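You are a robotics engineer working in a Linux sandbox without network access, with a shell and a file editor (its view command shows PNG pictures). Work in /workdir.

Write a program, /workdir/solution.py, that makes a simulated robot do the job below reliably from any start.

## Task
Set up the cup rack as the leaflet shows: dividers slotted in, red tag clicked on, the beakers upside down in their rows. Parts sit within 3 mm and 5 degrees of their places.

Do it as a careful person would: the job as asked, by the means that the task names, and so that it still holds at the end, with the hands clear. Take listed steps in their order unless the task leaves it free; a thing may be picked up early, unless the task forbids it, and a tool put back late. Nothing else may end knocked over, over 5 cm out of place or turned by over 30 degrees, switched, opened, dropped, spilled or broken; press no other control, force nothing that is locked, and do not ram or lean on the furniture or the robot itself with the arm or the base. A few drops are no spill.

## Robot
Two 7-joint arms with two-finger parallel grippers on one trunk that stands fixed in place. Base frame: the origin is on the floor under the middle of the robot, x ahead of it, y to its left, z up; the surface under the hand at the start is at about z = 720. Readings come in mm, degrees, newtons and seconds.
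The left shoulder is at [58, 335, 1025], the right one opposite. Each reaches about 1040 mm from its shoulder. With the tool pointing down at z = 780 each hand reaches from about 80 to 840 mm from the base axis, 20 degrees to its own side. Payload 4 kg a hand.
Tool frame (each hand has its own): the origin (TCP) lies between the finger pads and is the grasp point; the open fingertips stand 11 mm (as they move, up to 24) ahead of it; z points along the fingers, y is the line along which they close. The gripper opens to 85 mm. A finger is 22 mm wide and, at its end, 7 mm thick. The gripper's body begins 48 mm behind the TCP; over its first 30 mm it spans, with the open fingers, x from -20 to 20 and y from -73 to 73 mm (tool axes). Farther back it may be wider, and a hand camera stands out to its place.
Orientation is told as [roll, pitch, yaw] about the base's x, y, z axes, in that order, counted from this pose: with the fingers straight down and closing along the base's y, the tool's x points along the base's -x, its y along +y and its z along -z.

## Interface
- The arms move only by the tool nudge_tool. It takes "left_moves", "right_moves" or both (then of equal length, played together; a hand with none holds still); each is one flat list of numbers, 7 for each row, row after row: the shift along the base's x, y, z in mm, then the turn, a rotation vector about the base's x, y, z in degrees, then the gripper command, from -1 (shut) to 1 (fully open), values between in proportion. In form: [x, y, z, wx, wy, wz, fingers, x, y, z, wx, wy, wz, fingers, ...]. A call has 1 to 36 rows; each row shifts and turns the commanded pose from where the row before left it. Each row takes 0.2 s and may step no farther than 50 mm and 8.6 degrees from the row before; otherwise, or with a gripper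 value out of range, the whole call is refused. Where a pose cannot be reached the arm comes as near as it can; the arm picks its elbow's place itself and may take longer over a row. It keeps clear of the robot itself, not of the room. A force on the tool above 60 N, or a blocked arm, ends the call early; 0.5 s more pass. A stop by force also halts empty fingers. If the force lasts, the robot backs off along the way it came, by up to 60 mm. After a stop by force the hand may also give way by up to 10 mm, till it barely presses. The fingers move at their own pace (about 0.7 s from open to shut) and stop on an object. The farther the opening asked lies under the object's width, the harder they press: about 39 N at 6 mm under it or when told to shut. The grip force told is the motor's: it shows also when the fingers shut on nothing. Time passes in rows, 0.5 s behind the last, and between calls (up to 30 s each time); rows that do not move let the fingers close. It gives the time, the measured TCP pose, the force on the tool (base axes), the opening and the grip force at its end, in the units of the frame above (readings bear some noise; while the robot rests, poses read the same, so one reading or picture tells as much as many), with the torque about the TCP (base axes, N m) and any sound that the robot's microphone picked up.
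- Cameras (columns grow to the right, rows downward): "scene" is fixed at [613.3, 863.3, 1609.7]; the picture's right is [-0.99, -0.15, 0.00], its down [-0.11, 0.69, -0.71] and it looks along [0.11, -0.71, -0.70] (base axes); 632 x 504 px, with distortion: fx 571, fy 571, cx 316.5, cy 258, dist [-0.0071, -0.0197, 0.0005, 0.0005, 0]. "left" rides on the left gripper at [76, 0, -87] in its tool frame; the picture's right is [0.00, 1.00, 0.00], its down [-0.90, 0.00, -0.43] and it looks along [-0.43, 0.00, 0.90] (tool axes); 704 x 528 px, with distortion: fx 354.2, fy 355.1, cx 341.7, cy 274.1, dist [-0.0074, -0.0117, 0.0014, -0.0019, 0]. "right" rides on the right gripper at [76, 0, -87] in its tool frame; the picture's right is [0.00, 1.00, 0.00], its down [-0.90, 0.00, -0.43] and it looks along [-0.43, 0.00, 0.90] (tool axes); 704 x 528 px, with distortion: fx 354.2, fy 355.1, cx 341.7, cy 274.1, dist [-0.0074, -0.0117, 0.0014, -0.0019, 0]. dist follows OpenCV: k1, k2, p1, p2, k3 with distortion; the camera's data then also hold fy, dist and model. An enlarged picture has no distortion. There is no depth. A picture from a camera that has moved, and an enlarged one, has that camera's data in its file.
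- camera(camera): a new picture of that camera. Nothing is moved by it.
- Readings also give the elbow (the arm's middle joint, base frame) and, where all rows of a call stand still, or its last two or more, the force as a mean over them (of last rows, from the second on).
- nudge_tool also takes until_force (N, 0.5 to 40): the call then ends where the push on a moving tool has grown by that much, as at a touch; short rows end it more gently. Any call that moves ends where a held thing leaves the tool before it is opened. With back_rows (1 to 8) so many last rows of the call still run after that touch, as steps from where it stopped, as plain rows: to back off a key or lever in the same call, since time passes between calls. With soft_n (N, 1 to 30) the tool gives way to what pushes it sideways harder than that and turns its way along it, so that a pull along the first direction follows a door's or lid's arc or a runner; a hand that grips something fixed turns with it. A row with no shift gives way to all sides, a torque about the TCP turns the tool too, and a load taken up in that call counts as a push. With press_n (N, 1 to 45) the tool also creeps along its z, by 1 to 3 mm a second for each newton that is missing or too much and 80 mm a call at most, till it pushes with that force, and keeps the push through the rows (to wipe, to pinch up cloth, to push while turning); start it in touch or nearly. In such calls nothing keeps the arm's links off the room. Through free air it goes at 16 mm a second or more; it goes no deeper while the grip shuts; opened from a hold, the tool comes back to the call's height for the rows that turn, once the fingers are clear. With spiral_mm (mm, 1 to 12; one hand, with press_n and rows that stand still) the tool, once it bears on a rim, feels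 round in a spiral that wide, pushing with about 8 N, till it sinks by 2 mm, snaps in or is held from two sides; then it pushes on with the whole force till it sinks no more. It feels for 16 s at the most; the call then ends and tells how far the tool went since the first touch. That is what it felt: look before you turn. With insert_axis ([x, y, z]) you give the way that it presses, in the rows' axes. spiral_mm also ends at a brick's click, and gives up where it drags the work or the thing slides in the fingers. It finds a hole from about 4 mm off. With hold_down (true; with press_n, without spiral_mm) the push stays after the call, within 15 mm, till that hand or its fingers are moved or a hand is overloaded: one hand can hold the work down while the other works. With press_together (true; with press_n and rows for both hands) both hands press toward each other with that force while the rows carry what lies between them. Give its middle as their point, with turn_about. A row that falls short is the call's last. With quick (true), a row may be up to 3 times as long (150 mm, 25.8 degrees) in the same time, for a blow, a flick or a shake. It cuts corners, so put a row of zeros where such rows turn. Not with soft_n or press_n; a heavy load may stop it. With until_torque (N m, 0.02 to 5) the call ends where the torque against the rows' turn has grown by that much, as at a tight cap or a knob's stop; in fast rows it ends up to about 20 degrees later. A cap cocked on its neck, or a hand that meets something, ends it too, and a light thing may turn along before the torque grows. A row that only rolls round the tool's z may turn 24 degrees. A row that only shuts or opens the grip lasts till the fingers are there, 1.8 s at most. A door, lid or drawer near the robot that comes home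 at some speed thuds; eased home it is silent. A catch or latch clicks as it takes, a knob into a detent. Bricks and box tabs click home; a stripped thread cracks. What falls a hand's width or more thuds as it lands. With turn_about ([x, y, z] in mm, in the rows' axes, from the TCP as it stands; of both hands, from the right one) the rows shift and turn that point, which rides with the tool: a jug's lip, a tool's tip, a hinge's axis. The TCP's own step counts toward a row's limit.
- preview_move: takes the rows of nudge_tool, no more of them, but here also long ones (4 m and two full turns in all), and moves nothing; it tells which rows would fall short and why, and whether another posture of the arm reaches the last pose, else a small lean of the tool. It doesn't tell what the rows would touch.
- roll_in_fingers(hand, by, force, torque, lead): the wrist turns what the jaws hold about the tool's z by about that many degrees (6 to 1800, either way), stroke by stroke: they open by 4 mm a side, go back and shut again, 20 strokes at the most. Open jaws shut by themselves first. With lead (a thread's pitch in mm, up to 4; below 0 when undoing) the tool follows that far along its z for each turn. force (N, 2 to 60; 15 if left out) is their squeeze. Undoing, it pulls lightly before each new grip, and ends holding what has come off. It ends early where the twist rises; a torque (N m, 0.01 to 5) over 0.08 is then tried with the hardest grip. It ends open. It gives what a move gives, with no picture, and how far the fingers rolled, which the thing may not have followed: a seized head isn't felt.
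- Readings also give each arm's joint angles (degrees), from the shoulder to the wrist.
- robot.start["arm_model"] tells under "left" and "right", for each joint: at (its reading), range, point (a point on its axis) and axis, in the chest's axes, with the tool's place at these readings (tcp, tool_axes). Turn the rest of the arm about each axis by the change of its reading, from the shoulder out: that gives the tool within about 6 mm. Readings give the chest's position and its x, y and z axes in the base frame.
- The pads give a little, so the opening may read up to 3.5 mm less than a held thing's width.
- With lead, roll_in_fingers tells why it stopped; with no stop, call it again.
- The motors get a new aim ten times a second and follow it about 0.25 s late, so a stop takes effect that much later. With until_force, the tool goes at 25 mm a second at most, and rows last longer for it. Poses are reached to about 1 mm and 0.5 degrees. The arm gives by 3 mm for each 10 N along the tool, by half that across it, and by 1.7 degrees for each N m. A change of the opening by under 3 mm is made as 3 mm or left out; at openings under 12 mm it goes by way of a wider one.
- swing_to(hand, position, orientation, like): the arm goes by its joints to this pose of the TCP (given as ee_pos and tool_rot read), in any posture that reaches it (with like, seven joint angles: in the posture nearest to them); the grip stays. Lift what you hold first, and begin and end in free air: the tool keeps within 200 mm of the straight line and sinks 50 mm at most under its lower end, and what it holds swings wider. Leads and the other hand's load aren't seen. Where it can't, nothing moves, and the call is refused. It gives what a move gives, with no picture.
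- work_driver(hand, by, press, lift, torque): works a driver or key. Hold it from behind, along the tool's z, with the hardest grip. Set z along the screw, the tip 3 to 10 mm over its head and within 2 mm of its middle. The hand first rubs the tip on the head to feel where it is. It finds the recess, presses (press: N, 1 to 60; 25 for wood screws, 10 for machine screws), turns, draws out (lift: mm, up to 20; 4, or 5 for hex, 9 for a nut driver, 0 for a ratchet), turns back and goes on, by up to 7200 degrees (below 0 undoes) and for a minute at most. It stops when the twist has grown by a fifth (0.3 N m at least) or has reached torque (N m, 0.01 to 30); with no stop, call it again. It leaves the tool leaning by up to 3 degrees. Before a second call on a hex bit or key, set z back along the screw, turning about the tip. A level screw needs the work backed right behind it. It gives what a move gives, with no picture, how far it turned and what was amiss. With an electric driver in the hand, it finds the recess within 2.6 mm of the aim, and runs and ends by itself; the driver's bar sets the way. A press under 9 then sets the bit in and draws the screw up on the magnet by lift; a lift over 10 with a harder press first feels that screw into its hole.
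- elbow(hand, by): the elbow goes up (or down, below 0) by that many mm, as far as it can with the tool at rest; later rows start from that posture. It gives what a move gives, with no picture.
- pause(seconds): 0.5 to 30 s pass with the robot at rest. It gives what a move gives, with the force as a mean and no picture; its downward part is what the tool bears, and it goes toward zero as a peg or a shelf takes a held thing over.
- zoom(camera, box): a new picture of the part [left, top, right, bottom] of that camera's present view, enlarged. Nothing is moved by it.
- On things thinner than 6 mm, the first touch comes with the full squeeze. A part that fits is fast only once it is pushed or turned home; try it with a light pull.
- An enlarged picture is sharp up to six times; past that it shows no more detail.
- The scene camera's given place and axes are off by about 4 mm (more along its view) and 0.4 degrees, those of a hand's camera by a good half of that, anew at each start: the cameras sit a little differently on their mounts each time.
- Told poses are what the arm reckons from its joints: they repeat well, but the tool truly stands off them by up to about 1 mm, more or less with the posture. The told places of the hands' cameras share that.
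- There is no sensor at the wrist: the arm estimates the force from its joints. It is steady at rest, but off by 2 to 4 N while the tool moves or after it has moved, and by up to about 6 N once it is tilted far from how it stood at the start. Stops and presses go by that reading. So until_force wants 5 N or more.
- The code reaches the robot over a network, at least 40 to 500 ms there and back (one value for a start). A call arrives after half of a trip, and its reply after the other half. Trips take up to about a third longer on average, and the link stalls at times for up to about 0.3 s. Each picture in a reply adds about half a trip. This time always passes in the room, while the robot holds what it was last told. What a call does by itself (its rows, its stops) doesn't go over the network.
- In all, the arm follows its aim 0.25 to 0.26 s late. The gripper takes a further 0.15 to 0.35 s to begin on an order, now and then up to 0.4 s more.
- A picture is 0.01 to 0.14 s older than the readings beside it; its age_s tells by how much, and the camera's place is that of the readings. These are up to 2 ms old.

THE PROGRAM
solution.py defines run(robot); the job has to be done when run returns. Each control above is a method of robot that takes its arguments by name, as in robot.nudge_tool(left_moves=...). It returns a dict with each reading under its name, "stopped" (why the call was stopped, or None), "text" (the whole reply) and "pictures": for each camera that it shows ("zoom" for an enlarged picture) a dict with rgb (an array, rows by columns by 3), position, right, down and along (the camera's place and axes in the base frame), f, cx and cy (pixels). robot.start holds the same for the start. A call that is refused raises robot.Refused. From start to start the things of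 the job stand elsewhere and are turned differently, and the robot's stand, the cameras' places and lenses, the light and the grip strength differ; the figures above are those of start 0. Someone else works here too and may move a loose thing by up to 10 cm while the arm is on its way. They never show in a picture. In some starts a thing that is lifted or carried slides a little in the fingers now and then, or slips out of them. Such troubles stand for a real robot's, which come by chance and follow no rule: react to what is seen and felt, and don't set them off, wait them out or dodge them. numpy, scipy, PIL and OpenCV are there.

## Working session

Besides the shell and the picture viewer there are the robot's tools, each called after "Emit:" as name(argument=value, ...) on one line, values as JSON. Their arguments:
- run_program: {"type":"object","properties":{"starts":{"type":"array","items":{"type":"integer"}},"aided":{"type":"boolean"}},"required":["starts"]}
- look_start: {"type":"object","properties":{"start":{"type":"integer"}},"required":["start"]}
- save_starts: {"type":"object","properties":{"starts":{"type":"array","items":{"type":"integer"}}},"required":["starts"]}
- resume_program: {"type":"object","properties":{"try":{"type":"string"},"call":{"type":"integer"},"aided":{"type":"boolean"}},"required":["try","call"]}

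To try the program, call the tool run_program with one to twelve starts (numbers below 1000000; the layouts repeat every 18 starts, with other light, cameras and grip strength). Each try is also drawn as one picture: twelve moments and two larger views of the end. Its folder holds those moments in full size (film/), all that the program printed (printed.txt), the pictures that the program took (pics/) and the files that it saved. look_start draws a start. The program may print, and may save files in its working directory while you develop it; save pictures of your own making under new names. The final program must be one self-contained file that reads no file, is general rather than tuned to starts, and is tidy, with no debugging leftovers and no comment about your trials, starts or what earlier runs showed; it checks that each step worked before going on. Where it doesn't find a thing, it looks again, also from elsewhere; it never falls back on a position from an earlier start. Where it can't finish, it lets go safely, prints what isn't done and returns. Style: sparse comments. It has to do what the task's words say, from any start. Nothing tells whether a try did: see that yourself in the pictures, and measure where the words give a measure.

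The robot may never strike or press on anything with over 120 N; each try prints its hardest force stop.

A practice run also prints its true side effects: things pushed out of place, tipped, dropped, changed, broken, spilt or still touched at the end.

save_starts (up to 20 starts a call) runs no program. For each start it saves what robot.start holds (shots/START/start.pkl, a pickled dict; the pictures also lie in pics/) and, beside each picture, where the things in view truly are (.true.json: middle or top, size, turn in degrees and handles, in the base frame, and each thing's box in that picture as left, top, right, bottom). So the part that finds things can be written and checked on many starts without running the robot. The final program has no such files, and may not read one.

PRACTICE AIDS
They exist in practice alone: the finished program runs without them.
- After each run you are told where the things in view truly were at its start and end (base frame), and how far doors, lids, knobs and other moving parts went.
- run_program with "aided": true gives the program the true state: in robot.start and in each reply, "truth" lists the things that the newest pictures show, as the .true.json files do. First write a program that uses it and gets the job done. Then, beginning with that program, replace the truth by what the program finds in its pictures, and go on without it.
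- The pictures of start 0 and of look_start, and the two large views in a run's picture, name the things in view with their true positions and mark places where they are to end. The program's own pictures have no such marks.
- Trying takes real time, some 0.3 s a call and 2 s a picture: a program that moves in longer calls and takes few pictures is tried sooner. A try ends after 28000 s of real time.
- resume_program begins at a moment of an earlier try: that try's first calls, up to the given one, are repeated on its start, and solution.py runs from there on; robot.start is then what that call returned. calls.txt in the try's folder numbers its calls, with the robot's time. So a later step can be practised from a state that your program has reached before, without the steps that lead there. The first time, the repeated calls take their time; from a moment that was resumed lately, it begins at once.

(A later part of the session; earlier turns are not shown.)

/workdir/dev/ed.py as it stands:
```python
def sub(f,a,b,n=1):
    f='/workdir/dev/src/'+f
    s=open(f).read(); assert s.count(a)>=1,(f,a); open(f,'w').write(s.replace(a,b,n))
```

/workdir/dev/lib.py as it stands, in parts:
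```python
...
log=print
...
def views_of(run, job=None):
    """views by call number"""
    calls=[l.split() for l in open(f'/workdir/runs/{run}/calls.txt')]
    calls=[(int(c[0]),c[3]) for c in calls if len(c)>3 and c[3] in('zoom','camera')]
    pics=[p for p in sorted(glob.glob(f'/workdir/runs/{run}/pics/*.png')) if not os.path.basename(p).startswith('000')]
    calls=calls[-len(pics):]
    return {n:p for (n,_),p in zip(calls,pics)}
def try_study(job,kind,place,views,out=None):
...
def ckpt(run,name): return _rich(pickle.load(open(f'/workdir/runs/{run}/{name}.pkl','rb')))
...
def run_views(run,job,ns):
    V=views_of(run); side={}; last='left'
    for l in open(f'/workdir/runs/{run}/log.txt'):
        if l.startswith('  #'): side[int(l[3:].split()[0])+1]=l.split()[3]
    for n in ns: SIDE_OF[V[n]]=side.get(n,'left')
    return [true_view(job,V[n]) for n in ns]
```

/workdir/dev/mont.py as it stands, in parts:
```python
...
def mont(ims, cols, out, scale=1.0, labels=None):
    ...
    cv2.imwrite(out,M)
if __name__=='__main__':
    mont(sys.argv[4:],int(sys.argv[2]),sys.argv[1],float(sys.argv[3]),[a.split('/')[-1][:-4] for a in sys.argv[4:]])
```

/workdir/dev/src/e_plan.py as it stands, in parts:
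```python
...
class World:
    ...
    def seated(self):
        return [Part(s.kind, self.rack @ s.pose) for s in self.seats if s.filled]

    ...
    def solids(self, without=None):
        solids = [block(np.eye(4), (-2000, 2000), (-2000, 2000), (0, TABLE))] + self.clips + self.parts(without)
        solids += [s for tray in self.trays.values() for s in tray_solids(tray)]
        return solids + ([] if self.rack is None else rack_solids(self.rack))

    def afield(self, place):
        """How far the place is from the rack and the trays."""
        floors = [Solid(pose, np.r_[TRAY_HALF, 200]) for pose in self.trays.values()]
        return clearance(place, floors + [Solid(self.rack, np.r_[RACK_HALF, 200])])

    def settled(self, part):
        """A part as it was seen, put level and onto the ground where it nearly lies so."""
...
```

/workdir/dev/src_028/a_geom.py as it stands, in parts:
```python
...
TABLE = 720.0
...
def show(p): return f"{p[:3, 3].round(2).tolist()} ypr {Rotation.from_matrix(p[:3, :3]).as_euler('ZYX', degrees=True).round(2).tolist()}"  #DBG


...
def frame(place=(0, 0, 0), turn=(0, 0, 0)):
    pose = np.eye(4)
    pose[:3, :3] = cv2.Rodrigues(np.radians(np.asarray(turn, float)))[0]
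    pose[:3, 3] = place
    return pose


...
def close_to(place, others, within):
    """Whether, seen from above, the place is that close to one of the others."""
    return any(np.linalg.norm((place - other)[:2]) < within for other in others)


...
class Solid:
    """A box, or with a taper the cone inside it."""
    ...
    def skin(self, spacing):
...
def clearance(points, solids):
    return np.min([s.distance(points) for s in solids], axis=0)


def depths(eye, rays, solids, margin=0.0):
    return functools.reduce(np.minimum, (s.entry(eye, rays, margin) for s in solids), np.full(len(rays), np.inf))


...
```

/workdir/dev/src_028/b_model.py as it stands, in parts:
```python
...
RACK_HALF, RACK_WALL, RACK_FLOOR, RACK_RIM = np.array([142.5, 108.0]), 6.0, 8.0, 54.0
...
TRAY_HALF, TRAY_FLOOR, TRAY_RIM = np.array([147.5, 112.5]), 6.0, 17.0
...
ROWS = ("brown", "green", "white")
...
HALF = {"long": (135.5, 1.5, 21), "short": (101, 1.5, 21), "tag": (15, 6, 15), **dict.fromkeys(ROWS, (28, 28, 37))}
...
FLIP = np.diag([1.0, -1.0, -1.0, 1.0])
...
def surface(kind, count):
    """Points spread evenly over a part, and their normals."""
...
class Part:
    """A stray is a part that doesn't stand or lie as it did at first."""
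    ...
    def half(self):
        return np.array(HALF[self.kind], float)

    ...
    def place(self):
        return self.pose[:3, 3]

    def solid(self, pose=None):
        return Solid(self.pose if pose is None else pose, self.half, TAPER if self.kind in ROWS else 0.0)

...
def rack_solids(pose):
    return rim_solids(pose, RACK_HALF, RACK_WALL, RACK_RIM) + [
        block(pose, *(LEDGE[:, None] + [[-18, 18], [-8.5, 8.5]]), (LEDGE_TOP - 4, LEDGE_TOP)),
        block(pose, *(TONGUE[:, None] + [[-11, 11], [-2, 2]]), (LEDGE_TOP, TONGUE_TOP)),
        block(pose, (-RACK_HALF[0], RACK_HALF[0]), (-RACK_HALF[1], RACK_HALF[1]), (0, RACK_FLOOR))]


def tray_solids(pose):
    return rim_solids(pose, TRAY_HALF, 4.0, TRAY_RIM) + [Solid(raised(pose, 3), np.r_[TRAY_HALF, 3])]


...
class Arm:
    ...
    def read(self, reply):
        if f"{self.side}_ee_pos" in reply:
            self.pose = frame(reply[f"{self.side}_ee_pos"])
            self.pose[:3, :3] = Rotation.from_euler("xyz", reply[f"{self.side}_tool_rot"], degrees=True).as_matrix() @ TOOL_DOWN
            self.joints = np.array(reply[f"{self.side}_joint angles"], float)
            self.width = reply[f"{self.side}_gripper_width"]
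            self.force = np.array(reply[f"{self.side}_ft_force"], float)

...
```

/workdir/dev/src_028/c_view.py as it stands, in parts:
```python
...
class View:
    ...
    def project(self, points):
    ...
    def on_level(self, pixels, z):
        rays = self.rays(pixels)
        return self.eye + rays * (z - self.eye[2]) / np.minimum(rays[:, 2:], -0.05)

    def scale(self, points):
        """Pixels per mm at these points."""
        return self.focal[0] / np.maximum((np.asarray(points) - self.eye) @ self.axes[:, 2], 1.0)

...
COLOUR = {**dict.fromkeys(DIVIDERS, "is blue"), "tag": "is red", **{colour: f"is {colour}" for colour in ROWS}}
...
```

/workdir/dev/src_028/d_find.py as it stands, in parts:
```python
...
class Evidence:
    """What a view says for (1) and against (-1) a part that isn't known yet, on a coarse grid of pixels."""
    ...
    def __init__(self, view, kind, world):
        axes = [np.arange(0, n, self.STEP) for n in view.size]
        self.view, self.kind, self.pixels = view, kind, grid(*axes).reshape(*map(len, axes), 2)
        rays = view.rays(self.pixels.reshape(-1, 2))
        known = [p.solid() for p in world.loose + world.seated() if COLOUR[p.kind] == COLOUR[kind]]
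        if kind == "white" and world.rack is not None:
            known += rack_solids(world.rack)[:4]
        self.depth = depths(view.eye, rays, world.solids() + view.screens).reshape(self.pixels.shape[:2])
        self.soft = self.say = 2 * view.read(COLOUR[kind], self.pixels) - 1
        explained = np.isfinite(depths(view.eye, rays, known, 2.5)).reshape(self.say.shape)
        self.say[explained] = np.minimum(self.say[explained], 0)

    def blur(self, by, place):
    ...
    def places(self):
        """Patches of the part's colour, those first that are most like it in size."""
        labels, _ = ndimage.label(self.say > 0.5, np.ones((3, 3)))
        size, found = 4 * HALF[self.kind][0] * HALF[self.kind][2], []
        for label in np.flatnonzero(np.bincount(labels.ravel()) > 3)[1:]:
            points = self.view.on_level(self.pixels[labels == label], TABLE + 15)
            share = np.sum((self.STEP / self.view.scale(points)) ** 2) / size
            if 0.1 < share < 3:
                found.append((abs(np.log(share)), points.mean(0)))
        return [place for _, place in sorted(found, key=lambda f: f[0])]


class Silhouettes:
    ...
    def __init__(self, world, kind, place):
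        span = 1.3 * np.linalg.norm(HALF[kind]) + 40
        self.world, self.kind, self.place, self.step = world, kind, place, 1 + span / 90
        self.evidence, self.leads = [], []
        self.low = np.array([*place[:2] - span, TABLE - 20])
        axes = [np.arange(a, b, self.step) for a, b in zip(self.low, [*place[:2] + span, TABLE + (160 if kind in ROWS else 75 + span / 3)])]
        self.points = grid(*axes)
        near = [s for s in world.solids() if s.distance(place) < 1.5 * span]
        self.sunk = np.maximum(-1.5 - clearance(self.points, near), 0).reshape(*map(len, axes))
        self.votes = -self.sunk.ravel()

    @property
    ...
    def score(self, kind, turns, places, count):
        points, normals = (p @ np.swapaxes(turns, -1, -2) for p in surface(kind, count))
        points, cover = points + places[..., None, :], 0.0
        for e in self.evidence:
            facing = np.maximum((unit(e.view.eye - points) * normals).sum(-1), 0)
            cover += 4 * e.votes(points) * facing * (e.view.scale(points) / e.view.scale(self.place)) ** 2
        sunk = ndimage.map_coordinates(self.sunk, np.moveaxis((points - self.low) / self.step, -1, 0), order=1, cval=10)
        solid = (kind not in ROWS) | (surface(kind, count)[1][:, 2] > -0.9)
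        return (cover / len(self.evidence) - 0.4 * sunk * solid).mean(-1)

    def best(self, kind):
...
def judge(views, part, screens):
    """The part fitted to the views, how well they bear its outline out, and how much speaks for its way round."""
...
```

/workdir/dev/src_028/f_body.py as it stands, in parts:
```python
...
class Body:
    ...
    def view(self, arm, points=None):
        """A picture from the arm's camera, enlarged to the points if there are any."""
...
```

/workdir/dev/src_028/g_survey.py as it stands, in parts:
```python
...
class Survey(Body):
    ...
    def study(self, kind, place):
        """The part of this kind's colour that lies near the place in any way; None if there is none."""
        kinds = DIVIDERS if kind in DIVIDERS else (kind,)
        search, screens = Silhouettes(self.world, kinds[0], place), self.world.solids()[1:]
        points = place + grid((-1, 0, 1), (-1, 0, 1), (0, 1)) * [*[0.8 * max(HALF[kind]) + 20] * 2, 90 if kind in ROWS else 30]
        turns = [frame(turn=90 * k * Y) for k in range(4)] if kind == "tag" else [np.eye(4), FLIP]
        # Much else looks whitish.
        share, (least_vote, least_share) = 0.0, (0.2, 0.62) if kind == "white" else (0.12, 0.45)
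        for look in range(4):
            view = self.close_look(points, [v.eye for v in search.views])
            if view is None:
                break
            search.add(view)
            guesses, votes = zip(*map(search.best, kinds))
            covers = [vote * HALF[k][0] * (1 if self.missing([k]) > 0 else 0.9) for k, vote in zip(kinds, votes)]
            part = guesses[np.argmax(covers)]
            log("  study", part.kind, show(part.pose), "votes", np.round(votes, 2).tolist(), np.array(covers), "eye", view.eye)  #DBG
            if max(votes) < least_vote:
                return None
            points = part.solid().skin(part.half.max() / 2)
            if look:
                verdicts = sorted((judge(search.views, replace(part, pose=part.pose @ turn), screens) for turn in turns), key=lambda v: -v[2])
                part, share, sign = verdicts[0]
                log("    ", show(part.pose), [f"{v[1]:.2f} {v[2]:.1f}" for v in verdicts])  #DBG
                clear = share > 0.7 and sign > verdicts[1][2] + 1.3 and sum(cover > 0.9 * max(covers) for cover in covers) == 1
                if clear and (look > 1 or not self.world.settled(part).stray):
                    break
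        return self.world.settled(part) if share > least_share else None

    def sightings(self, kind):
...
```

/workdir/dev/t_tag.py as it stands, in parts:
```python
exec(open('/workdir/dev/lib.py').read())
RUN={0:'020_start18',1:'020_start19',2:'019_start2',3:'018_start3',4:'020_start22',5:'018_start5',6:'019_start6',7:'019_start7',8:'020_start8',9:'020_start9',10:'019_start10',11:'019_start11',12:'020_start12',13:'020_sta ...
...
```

View /tmp/m.png

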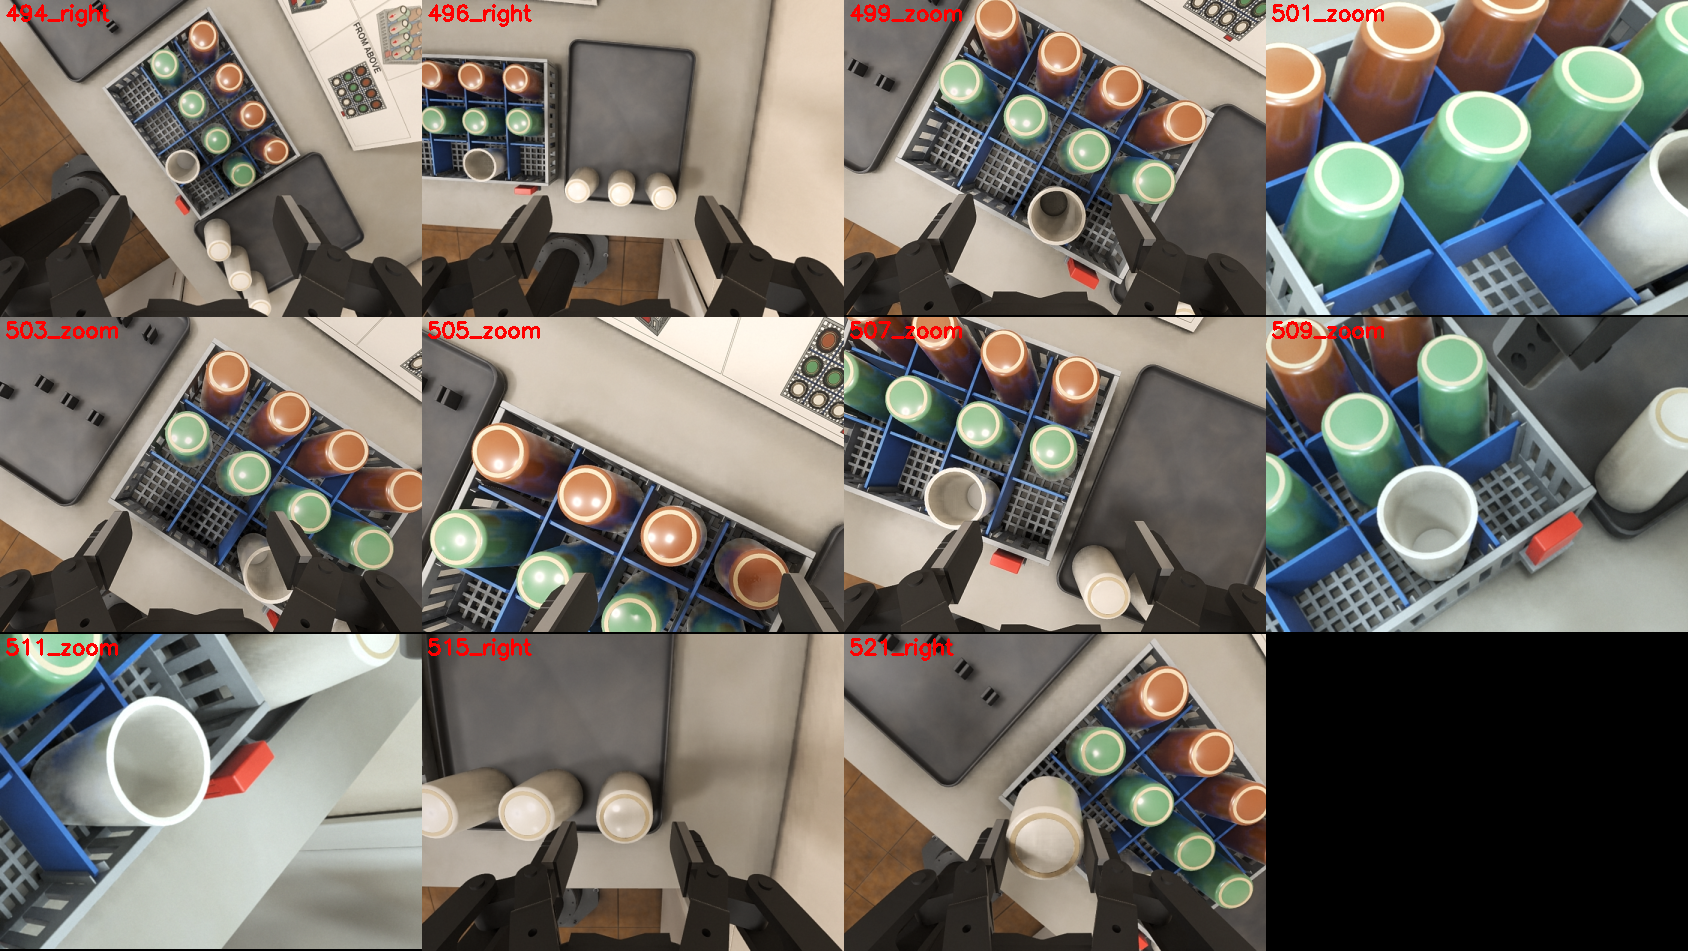

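```bash
cd /workdir && python3 - <<'E'
exec(open('dev/ed.py').read())
sub('d_find.py','''        if kind == "white" and world.rack is not None:
            known += rack_solids(world.rack)[:4]
        self.depth = depths(view.eye, rays, world.solids() + view.screens).reshape(self.pixels.shape[:2])
        self.soft = self.say = 2 * view.read(COLOUR[kind], self.pixels) - 1
        explained = np.isfinite(depths(view.eye, rays, known, 2.5)).reshape(self.say.shape)
        self.say[explained] = np.minimum(self.say[explained], 0)
''','''        self.points = view.on_level(self.pixels.reshape(-1, 2), TABLE + (35 if kind in ROWS else 15)).reshape(*map(len, axes), 3)
        self.pitch = self.STEP / view.scale(self.points)
        self.depth = depths(view.eye, rays, world.solids() + view.screens).reshape(self.pitch.shape)
        self.soft = self.say = 2 * view.read(COLOUR[kind], self.pixels) - 1

        def behind(solids, margin=0.0):
            return np.isfinite(depths(view.eye, rays, solids, margin)).reshape(self.pitch.shape)

        if kind == "white":
            # Grey counts over a dark ground, unless it is as thin as the rack's bars; a wall is wider than a beaker.
            light, plain = view.read("light", self.pixels), self.say > -0.1
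            self.say[self.wider(self.say > 0.5, 80)] = 0
            for ground in [behind([floor]) for floor in world.floors()]:
                if ground.any():
                    self.say[ground & self.wider(plain & (light > 1.3 * np.percentile(light[ground], 30)), 9)] = 1
            known += rack_solids(world.rack)[:4] + [p.solid() for p in world.loose + world.seated() if p.kind in ROWS]
        explained = behind(known, 2.5)
        self.say[explained] = np.minimum(self.say[explained], 0)

    def wider(self, mask, width):
        """The parts of the mask that are wider than that."""
        core = ndimage.distance_transform_edt(mask) * self.pitch > width / 2
        return mask & core.any() & (ndimage.distance_transform_edt(~core) * self.pitch < 0.6 * width)
''')
sub('d_find.py','''            points = self.view.on_level(self.pixels[labels == label], TABLE + 15)
            share = np.sum((self.STEP / self.view.scale(points)) ** 2) / size
            if 0.1 < share < 3:
                found.append((abs(np.log(share)), points.mean(0)))''','''            share = np.sum(self.pitch[labels == label] ** 2) / size
            if 0.1 < share < 3:
                found.append((abs(np.log(share)), self.points[labels == label].mean(0)))''')
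sub('e_plan.py','''    def afield(self, place):
        """How far the place is from the rack and the trays."""
        floors = [Solid(pose, np.r_[TRAY_HALF, 200]) for pose in self.trays.values()]
        return clearance(place, floors + [Solid(self.rack, np.r_[RACK_HALF, 200])])
''','''    def floors(self):
        return [tray_solids(tray)[-1] for tray in self.trays.values()] + rack_solids(self.rack)[-1:]

    def afield(self, place):
        """How far the place is from the rack and the trays."""
        return clearance(np.r_[place[:2], TABLE + 3], self.floors())
''')
E
cat > /tmp/w2.py <<'E'
exec(open('/workdir/dev/lib.py').read())
def ev_img(job,v,kind='white'):
    e=Evidence(v,kind,job.world)
    im=np.ascontiguousarray(v.rgb[...,::-1]).astype(np.uint8)
    s=cv2.resize(e.say.T.astype(np.float32),tuple(v.size),interpolation=cv2.INTER_NEAREST)
    ov=im.copy(); ov[s>0.5]=(0,255,255); ov[s<-0.5]=(ov[s<-0.5]*0.3).astype(np.uint8)
    ov=cv2.addWeighted(im,0.4,ov,0.6,0)
    P=e.places()
    for i,p in enumerate(P[:5]):
        u,w=v.project(p).astype(int); cv2.putText(ov,str(i),(u,w),0,1,(0,0,255) if job.world.afield(p)<150 else (255,0,0),2)
    return ov,P
if __name__=='__main__':
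    run,ck=sys.argv[1:3]; ns=[int(a) for a in sys.argv[3:]]
    job=ckpt(run,ck); fs=[]
    for n,v in zip(ns,run_views(run,job,ns)):
        t=time.time(); ov,P=ev_img(job,v); print(n,round(time.time()-t,2),[p.round().tolist() for p in P[:5]]); cv2.imwrite(f'/tmp/e{n}.png',ov); fs.append(f'/tmp/e{n}.png')
    os.system('python3 dev/mont.py /tmp/m.png 4 0.6 '+' '.join(fs))
E
python3 /tmp/w2.py 028_start41 trouble_437 442 444 446 448 450 454 456 458
```

```text
442 0.31 [[655.0, -56.0, 755.0], [776.0, -278.0, 755.0], [943.0, 52.0, 755.0]]
444 0.3 [[521.0, -594.0, 755.0], [718.0, -603.0, 755.0], [656.0, -31.0, 755.0]]
446 0.28 [[930.0, -128.0, 755.0], [658.0, -80.0, 755.0]]
448 0.28 [[659.0, -67.0, 755.0]]
450 0.28 [[947.0, -35.0, 755.0], [651.0, -63.0, 755.0], [533.0, 190.0, 755.0]]
454 0.28 [[657.0, -37.0, 755.0], [582.0, -9.0, 755.0], [673.0, -263.0, 755.0], [757.0, -223.0, 755.0]]
456 0.28 [[665.0, -63.0, 755.0]]
458 0.26 [[657.0, -76.0, 755.0]]
```

View /tmp/m.png

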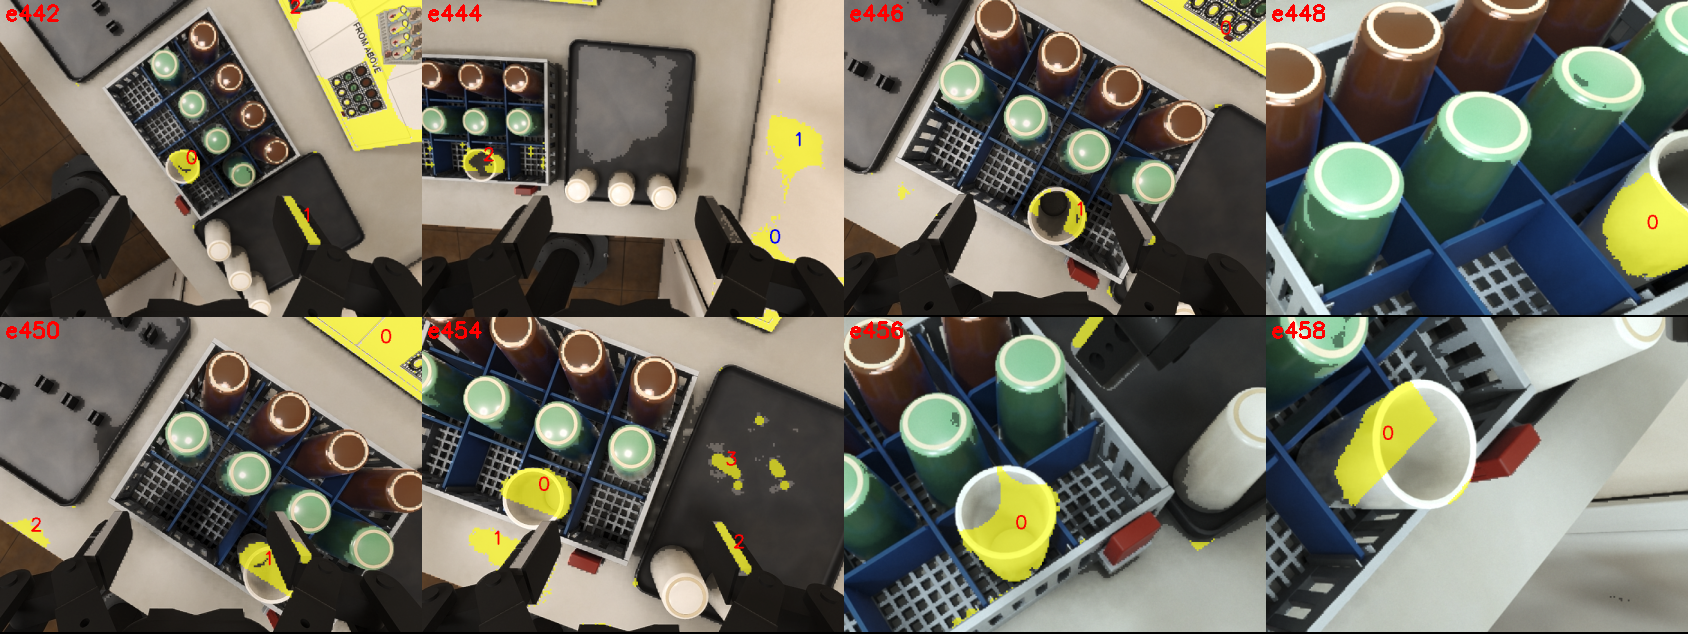

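```bash
cd /workdir && python3 - <<'E'
exec(open('dev/ed.py').read())
sub('d_find.py','''            known += rack_solids(world.rack)[:4] + [''','''            known += view.screens + rack_solids(world.rack)[:4] + [''')
sub('d_find.py','''light > 1.3 * np.percentile''','''light > 1.4 * np.percentile''')
E
cat > /tmp/w3.py <<'E'
exec(open('/workdir/dev/lib.py').read())
job=ckpt('028_start41','trouble_437')
for ns in ([454,456,458],[446,448,456,458],[450,456,458]):
    try_study(job,'white',[655,-56,755],run_views('028_start41',job,ns),'/tmp/m.png' if len(ns)==4 else None)
E
python3 /tmp/w3.py
```

```text
  study white [644.43, -53.48, 809.15] ypr [158.27, -77.99, -10.42] votes [0.94] [26.4] eye [ 696.7 -138.3  992.4]
  study white [652.15, -51.5, 770.01] ypr [117.17, -9.79, -173.24] votes [0.69] [19.4] eye [574.5 -23.3 984.3]
     [657.09, -54.88, 766.66] ypr [106.47, -0.28, 179.96] ['0.97 4.7', '0.36 -2.8']
  study white [644.23, -51.03, 812.63] ypr [-87.03, -7.52, 29.32] votes [0.57] [15.9] eye [738.1 102.8 983.4]
     [646.92, -50.24, 818.62] ypr [-87.54, -17.94, -144.2] ['0.59 0.0', '0.41 -5.5']
  => None
  study white [583.99, -44.39, 760.25] ypr [-115.72, -59.45, -153.38] votes [0.0] [0.] eye [694.4 -20.4 992. ]
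  => None
  study white [644.32, -59.28, 762.61] ypr [87.17, 33.39, 14.6] votes [0.36] [10.1] eye [694.3  51.8 992.1]
  study white [649.57, -58.51, 762.74] ypr [-82.23, -11.01, -179.22] votes [0.43] [12.2] eye [574.5 -23.3 984.3]
     [656.55, -54.11, 766.19] ypr [-68.16, -0.17, -179.84] ['0.84 3.6', '0.33 -3.0']
  study white [650.39, -59.71, 763.99] ypr [-63.55, -3.53, 164.43] votes [0.35] [9.8] eye [738.1 102.8 983.4]
     [657.16, -54.51, 766.46] ypr [-69.64, -0.11, -179.99] ['0.99 5.9', '0.38 -3.8']
  => ('white', '[657.16, -54.51, 766.46] ypr [-69.64, -0.11, -179.99]', True)
```

```bash
cd /workdir && python3 - <<'E'
exec(open('dev/ed.py').read())
sub('g_survey.py','''            part = guesses[np.argmax(covers)]
            log("  study", part.kind, show(part.pose), "votes", np.round(votes, 2).tolist(), np.array(covers), "eye", view.eye)  #DBG
            if max(votes) < least_vote:
                return None
            points = part.solid().skin(part.half.max() / 2)
            if look:
                verdicts = sorted((judge(search.views, replace(part, pose=part.pose @ turn), screens) for turn in turns), key=lambda v: -v[2])
                part, share, sign = verdicts[0]
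''','''            earlier, part = part, guesses[np.argmax(covers)]
            log("  study", part.kind, show(part.pose), "votes", np.round(votes, 2).tolist(), np.array(covers), "eye", view.eye)  #DBG
            if max(votes) < least_vote and not look and kind == "white":
                continue
            if max(votes) < least_vote:
                return None
            if look:
                verdicts = ways_round(search.views, part, screens)
                if verdicts[0][1] < share - 0.1 and earlier.kind == part.kind:
                    verdicts = max(verdicts, ways_round(search.views, earlier, screens), key=lambda v: v[0][1])
                part, share, sign = verdicts[0]
''')
sub('g_survey.py','''                if clear and (look > 1 or not self.world.settled(part).stray):
                    break
''','''                if clear and (look > 1 or not self.world.settled(part).stray):
                    break
            points = part.solid().skin(part.half.max() / 2)
''')
sub('g_survey.py','''        turns = [frame(turn=90 * k * Y) for k in range(4)] if kind == "tag" else [np.eye(4), FLIP]
        # Much else looks whitish.
        share, (least_vote, least_share) = 0.0, (0.2, 0.62) if kind == "white" else (0.12, 0.45)
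''','''        # Much else looks whitish, and a white beaker may look dark inside.
        least_vote, least_share = (0.2, 0.62) if kind == "white" else (0.12, 0.45)
        part, share = None, 0.0
''')
s=open('dev/src/d_find.py').read()
s+='''

def ways_round(views, part, screens):
    """The verdicts on a part in each way round that has about its outline, the likeliest first."""
    turns = [frame(turn=90 * k * Y) for k in range(4)] if part.kind == "tag" else [np.eye(4), FLIP]
    return sorted((judge(views, replace(part, pose=part.pose @ turn), screens) for turn in turns), key=lambda verdict: -verdict[2])
'''
open('dev/src/d_find.py','w').write(s)
E
python3 /tmp/w3.py; grep -n "study white\|TROUBLE\|found white\|CHECKP\|DROP" runs/028_start45/log.txt | sed -n '/DROP white/,$p' | cut -c1-170 | head -70
```

```text
  study white [644.43, -53.48, 809.15] ypr [158.27, -77.99, -10.42] votes [0.94] [26.4] eye [ 696.7 -138.3  992.4]
  study white [652.15, -51.5, 770.01] ypr [117.17, -9.79, -173.24] votes [0.69] [19.4] eye [574.5 -23.3 984.3]
     [657.09, -54.88, 766.66] ypr [106.47, -0.28, 179.96] ['0.97 4.7', '0.36 -2.8']
  study white [644.23, -51.03, 812.63] ypr [-87.03, -7.52, 29.32] votes [0.57] [15.9] eye [738.1 102.8 983.4]
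     [657.25, -54.98, 766.55] ypr [107.78, -0.06, 179.98] ['0.99 6.8', '0.41 -3.7']
  => ('white', '[657.25, -54.98, 766.55] ypr [107.78, -0.06, 179.98]', True)
  study white [583.99, -44.39, 760.25] ypr [-115.72, -59.45, -153.38] votes [0.0] [0.] eye [694.4 -20.4 992. ]
  study white [639.45, -61.52, 772.4] ypr [-173.62, 49.05, -155.07] votes [0.11] [3.1] eye [618.  211.4 982.4]
  => None
  study white [644.32, -59.28, 762.61] ypr [87.17, 33.39, 14.6] votes [0.36] [10.1] eye [694.3  51.8 992.1]
  study white [649.57, -58.51, 762.74] ypr [-82.23, -11.01, -179.22] votes [0.43] [12.2] eye [574.5 -23.3 984.3]
     [656.55, -54.11, 766.19] ypr [-68.16, -0.17, -179.84] ['0.84 3.6', '0.33 -3.0']
  study white [650.39, -59.71, 763.99] ypr [-63.55, -3.53, 164.43] votes [0.35] [9.8] eye [738.1 102.8 983.4]
     [657.16, -54.51, 766.46] ypr [-69.64, -0.11, -179.99] ['0.99 5.9', '0.38 -3.8']
  => ('white', '[657.16, -54.51, 766.46] ypr [-69.64, -0.11, -179.99]', True)
658:DROP white beaker 1 1.8556109869946091 [702.37, -282.33, 853.94] ypr [19.1, 0.1, 0.03]
661:TROUBLE white beaker 1: artificial drop
662:CHECKPOINT 509
672:  study white [561.07, 167.09, 852.6] ypr [-40.45, -81.8, -41.53] votes [2.91] [81.4] eye [580.2 154.8 988.6]
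674:  study white [552.09, 159.57, 832.33] ypr [-85.69, -48.0, -6.08] votes [1.75] [49.1] eye [495.7  58.4 986.7]
677:  study white [550.49, 113.69, 774.44] ypr [95.34, -76.34, -1.1] votes [1.37] [38.3] eye [628.4  22.8 988.5]
681:  study white [541.96, 114.74, 754.22] ypr [-11.28, 49.05, 69.14] votes [0.94] [26.3] eye [442.1 295.9 988. ]
684:  study white [709.19, -349.57, 750.85] ypr [177.62, -7.72, -98.29] votes [1.06] [29.6] eye [ 678.5 -322.9  990.6]
686:  study white [709.57, -350.11, 751.23] ypr [170.38, 23.27, -103.9] votes [1.07] [29.9] eye [ 707.7 -485.8  987.8]
689:  study white [708.71, -347.57, 750.16] ypr [154.26, 75.84, -112.51] votes [0.91] [25.6] eye [ 714.  -109.9  983.9]
691:found white [709.1, -348.7, 751.03] ypr [151.7, 75.84, -115.44] stray mouth 86.46017195158974
746:CHECKPOINT 577
767:CHECKPOINT 594
786:CHECKPOINT 609
795:DROP white beaker 4 1.1742342993804398 [617.06, -460.17, 823.11] ypr [4.02, -0.19, -0.46]
798:TROUBLE white beaker 4: artificial drop
799:CHECKPOINT 618
809:  study white [621.52, -582.3, 848.55] ypr [18.31, 75.01, 29.11] votes [1.71] [47.8] eye [ 570.4 -454.8  991.5]
811:  study white [514.98, -552.62, 835.74] ypr [163.9, -0.19, -164.8] votes [0.81] [22.6] eye [ 741.4 -513.7  988.9]
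815:  study white [517.21, -546.71, 838.56] ypr [159.19, 2.81, -173.04] votes [0.54] [15.] eye [ 388.  -472.1  985.1]
818:  study white [515.28, -546.38, 838.94] ypr [134.61, 2.03, -173.9] votes [0.4] [11.1] eye [ 519.6 -395.9  983.2]
820:found white [503.8, -550.52, 836.5] ypr [134.6, -1.09, -167.43] stray mouth 39.73920343655043
823:TROUBLE white beaker 4: it is not where it was taken to be
824:CHECKPOINT 636
832:  study white [579.82, -587.4, 876.16] ypr [-16.72, -5.65, -160.47] votes [2.49] [69.7] eye [ 550.5 -529.9  992.3]
834:TROUBLE white beaker 4: the right hand did not arrive (out of reach)
835:CHECKPOINT 644
842:  study white [582.87, -589.05, 875.22] ypr [-38.73, -3.75, -177.26] votes [2.22] [62.] eye [ 552.4 -529.2  992.3]
844:TROUBLE white beaker 4: the right hand did not arrive (out of reach)
845:CHECKPOINT 651
852:  study white [576.18, -587.71, 875.71] ypr [-13.59, 2.91, -167.33] votes [2.38] [66.7] eye [ 553.3 -528.8  991.3]
854:TROUBLE white beaker 4: the right hand did not arrive (out of reach)
855:CHECKPOINT 658
862:  study white [578.35, -587.49, 872.36] ypr [146.13, 10.29, 175.98] votes [2.16] [60.6] eye [ 551.8 -528.   991.6]
864:TROUBLE white beaker 4: the right hand did not arrive (out of reach)
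865:CHECKPOINT 665
872:  study white [574.0, -587.04, 875.68] ypr [49.66, 1.87, -170.67] votes [2.44] [68.2] eye [ 553.4 -528.7  990.7]
874:TROUBLE white beaker 4: the right hand did not arrive (out of reach)
875:CHECKPOINT 672
882:  study white [588.91, -591.03, 874.24] ypr [-40.37, -5.91, -147.93] votes [1.41] [39.4] eye [ 551.  -529.7  991.5]
884:TROUBLE white beaker 4: the right hand did not arrive (out of reach)
885:CHECKPOINT 679
892:  study white [619.55, -457.75, 766.2] ypr [-135.98, 32.1, -2.08] votes [0.61] [17.2] eye [ 551.3 -527.5  991.2]
895:  study white [612.82, -462.43, 769.21] ypr [12.97, -3.98, 3.65] votes [0.71] [19.8] eye [ 621.7 -232.9  986.5]
897:found white [613.71, -460.5, 762.59] ypr [13.08, 0.0, 0.0]  mouth 155.07433670345347
918:CHECKPOINT 705
```

```bash
cd /workdir && python3 - <<'E'
exec(open('dev/ed.py').read())
sub('d_find.py','''        self.sunk = np.maximum(-1.5 - clearance(self.points, near), 0).reshape(*map(len, axes))
        self.votes = -self.sunk.ravel()
''','''        self.gaps = clearance(self.points, near).reshape(*map(len, axes))
        self.votes = np.minimum(self.gaps.ravel() + 1.5, 0) - (self.gaps.ravel() > 2 * max(HALF[kind]) + 10)
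''')
sub('d_find.py','''        sunk = ndimage.map_coordinates(self.sunk, np.moveaxis((points - self.low) / self.step, -1, 0), order=1, cval=10)
        solid = (kind not in ROWS) | (surface(kind, count)[1][:, 2] > -0.9)
        return (cover / len(self.evidence) - 0.4 * sunk * solid).mean(-1)
''','''        gaps = ndimage.map_coordinates(self.gaps, np.moveaxis((points - self.low) / self.step, -1, 0), order=1, cval=-11)
        sunk = np.maximum(-1.5 - gaps, 0) * ((kind not in ROWS) | (surface(kind, count)[1][:, 2] > -0.9))
        afloat = np.maximum(abs(gaps).min(-1) - 8, 0)
        return (cover / len(self.evidence) - 0.4 * sunk).mean(-1) - 0.05 * afloat
''')
E
python3 /tmp/w3.py
cat > /tmp/w4.py <<'E'
exec(open('/workdir/dev/lib.py').read())
V=views_of('028_start45')
print([n for n in V if 509<n<535],[n for n in V if 618<n<645])
E
python3 /tmp/w4.py
```

```text
  study white [642.31, -51.52, 803.73] ypr [-171.12, -75.9, -32.89] votes [0.89] [25.] eye [ 696.7 -138.3  992.4]
  study white [638.74, -48.47, 804.91] ypr [-151.76, 38.57, 35.07] votes [0.72] [20.2] eye [574.5 -23.3 984.3]
     [652.77, -55.11, 811.46] ypr [-149.24, 28.5, -145.38] ['0.50 0.0', '0.44 -0.9']
  study white [644.87, -52.24, 808.76] ypr [-92.21, -3.75, 27.46] votes [0.57] [16.] eye [738.1 102.8 983.4]
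     [646.32, -53.65, 819.09] ypr [-92.17, 6.86, -144.25] ['0.57 -0.5', '0.46 -5.0']
  => None
  study white [588.02, -44.42, 766.02] ypr [-105.43, 28.99, -37.61] votes [0.0] [0.] eye [694.4 -20.4 992. ]
  study white [661.98, -79.82, 773.14] ypr [18.56, 13.08, -12.94] votes [0.12] [3.2] eye [618.  211.4 982.4]
  => None
  study white [649.39, -55.41, 769.21] ypr [-104.93, -31.45, -4.02] votes [0.36] [10.] eye [694.3  51.8 992.1]
  study white [649.56, -57.35, 776.63] ypr [111.39, 14.08, 8.55] votes [0.44] [12.2] eye [574.5 -23.3 984.3]
     [651.5, -62.18, 776.46] ypr [108.94, 15.37, -169.11] ['0.66 1.6', '0.36 -2.6']
  study white [646.84, -63.51, 763.97] ypr [-155.01, -24.4, -169.27] votes [0.36] [10.1] eye [738.1 102.8 983.4]
     [648.92, -62.59, 763.01] ypr [-152.05, -20.75, -173.01] ['0.61 0.4', '0.37 -5.0']
  => None
[514, 516, 518, 520, 522, 525, 527, 529, 531, 533] [623, 625, 627, 629, 632, 634, 636, 639, 641, 643]
```

```bash
cd /workdir && python3 - <<'E'
exec(open('dev/ed.py').read())
sub('g_survey.py','''            earlier, part = part, guesses[np.argmax(covers)]
''','''            part = guesses[np.argmax(covers)]
''')
sub('g_survey.py','''                if verdicts[0][1] < share - 0.1 and earlier.kind == part.kind:
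                    verdicts = max(verdicts, ways_round(search.views, earlier, screens), key=lambda v: v[0][1])
                part, share, sign = verdicts[0]
''','''                for rival in rivals:
                    if verdicts[0][1] < 0.8 and rival.kind == part.kind:
                        verdicts = max(verdicts, ways_round(search.views, rival, screens), key=lambda v: v[0][1])
                part, share, sign = verdicts[0]
                rivals = [part] + cells
''')
sub('g_survey.py','''        part, share = None, 0.0
''','''        cells = [Part(kind, self.world.rack @ s.pose, True) for s in self.world.seats if kind in ROWS and s.kind in ROWS and not s.filled]
        rivals = cells = [cell for cell in cells if close_to(place, [cell.place], 55)]
        share = 0.0
''')
E
python3 /tmp/w3.py; python3 /tmp/w2.py 028_start45 trouble_509 514 516 518 520 522 525 623 625
```

```text
  study white [642.31, -51.52, 803.73] ypr [-171.12, -75.9, -32.89] votes [0.89] [25.] eye [ 696.7 -138.3  992.4]
  study white [638.74, -48.47, 804.91] ypr [-151.76, 38.57, 35.07] votes [0.72] [20.2] eye [574.5 -23.3 984.3]
     [656.8, -54.6, 765.75] ypr [-94.64, 0.12, -179.93] ['0.94 4.5', '0.37 -2.4']
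  study white [644.87, -52.24, 808.76] ypr [-92.21, -3.75, 27.46] votes [0.57] [16.] eye [738.1 102.8 983.4]
     [657.57, -54.71, 766.44] ypr [-94.97, 0.12, -179.94] ['1.00 6.8', '0.35 -4.5']
  => ('white', '[657.57, -54.71, 766.44] ypr [-94.97, 0.12, -179.94]', True)
  study white [588.02, -44.42, 766.02] ypr [-105.43, 28.99, -37.61] votes [0.0] [0.] eye [694.4 -20.4 992. ]
  study white [661.98, -79.82, 773.14] ypr [18.56, 13.08, -12.94] votes [0.12] [3.2] eye [618.  211.4 982.4]
  => None
  study white [649.39, -55.41, 769.21] ypr [-104.93, -31.45, -4.02] votes [0.36] [10.] eye [694.3  51.8 992.1]
  study white [649.56, -57.35, 776.63] ypr [111.39, 14.08, 8.55] votes [0.44] [12.2] eye [574.5 -23.3 984.3]
     [656.65, -53.79, 766.17] ypr [-92.75, -0.23, -179.82] ['0.83 3.5', '0.31 -3.8']
  study white [646.84, -63.51, 763.97] ypr [-155.01, -24.4, -169.27] votes [0.36] [10.1] eye [738.1 102.8 983.4]
     [657.35, -54.1, 766.73] ypr [-91.69, -0.23, -179.93] ['0.99 5.8', '0.40 -3.3']
  => ('white', '[657.35, -54.1, 766.73] ypr [-91.69, -0.23, -179.93]', True)
514 0.39 [[710.0, -344.0, 755.0], [537.0, 162.0, 755.0], [706.0, 214.0, 755.0], [767.0, 141.0, 755.0]]
516 0.37 [[710.0, -347.0, 755.0], [944.0, -144.0, 755.0]]
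518 0.32 []
520 0.3 [[531.0, 107.0, 755.0], [629.0, 277.0, 755.0], [648.0, 376.0, 755.0]]
522 0.32 [[386.0, 344.0, 755.0]]
525 0.3 [[525.0, 196.0, 755.0]]
623 0.38 [[536.0, 150.0, 755.0], [703.0, 216.0, 755.0], [619.0, -78.0, 755.0], [618.0, -153.0, 755.0], [620.0, -13.0, 755.0]]
625 0.39 [[945.0, -147.0, 755.0], [619.0, -95.0, 755.0], [541.0, -298.0, 755.0], [609.0, -449.0, 755.0]]
```

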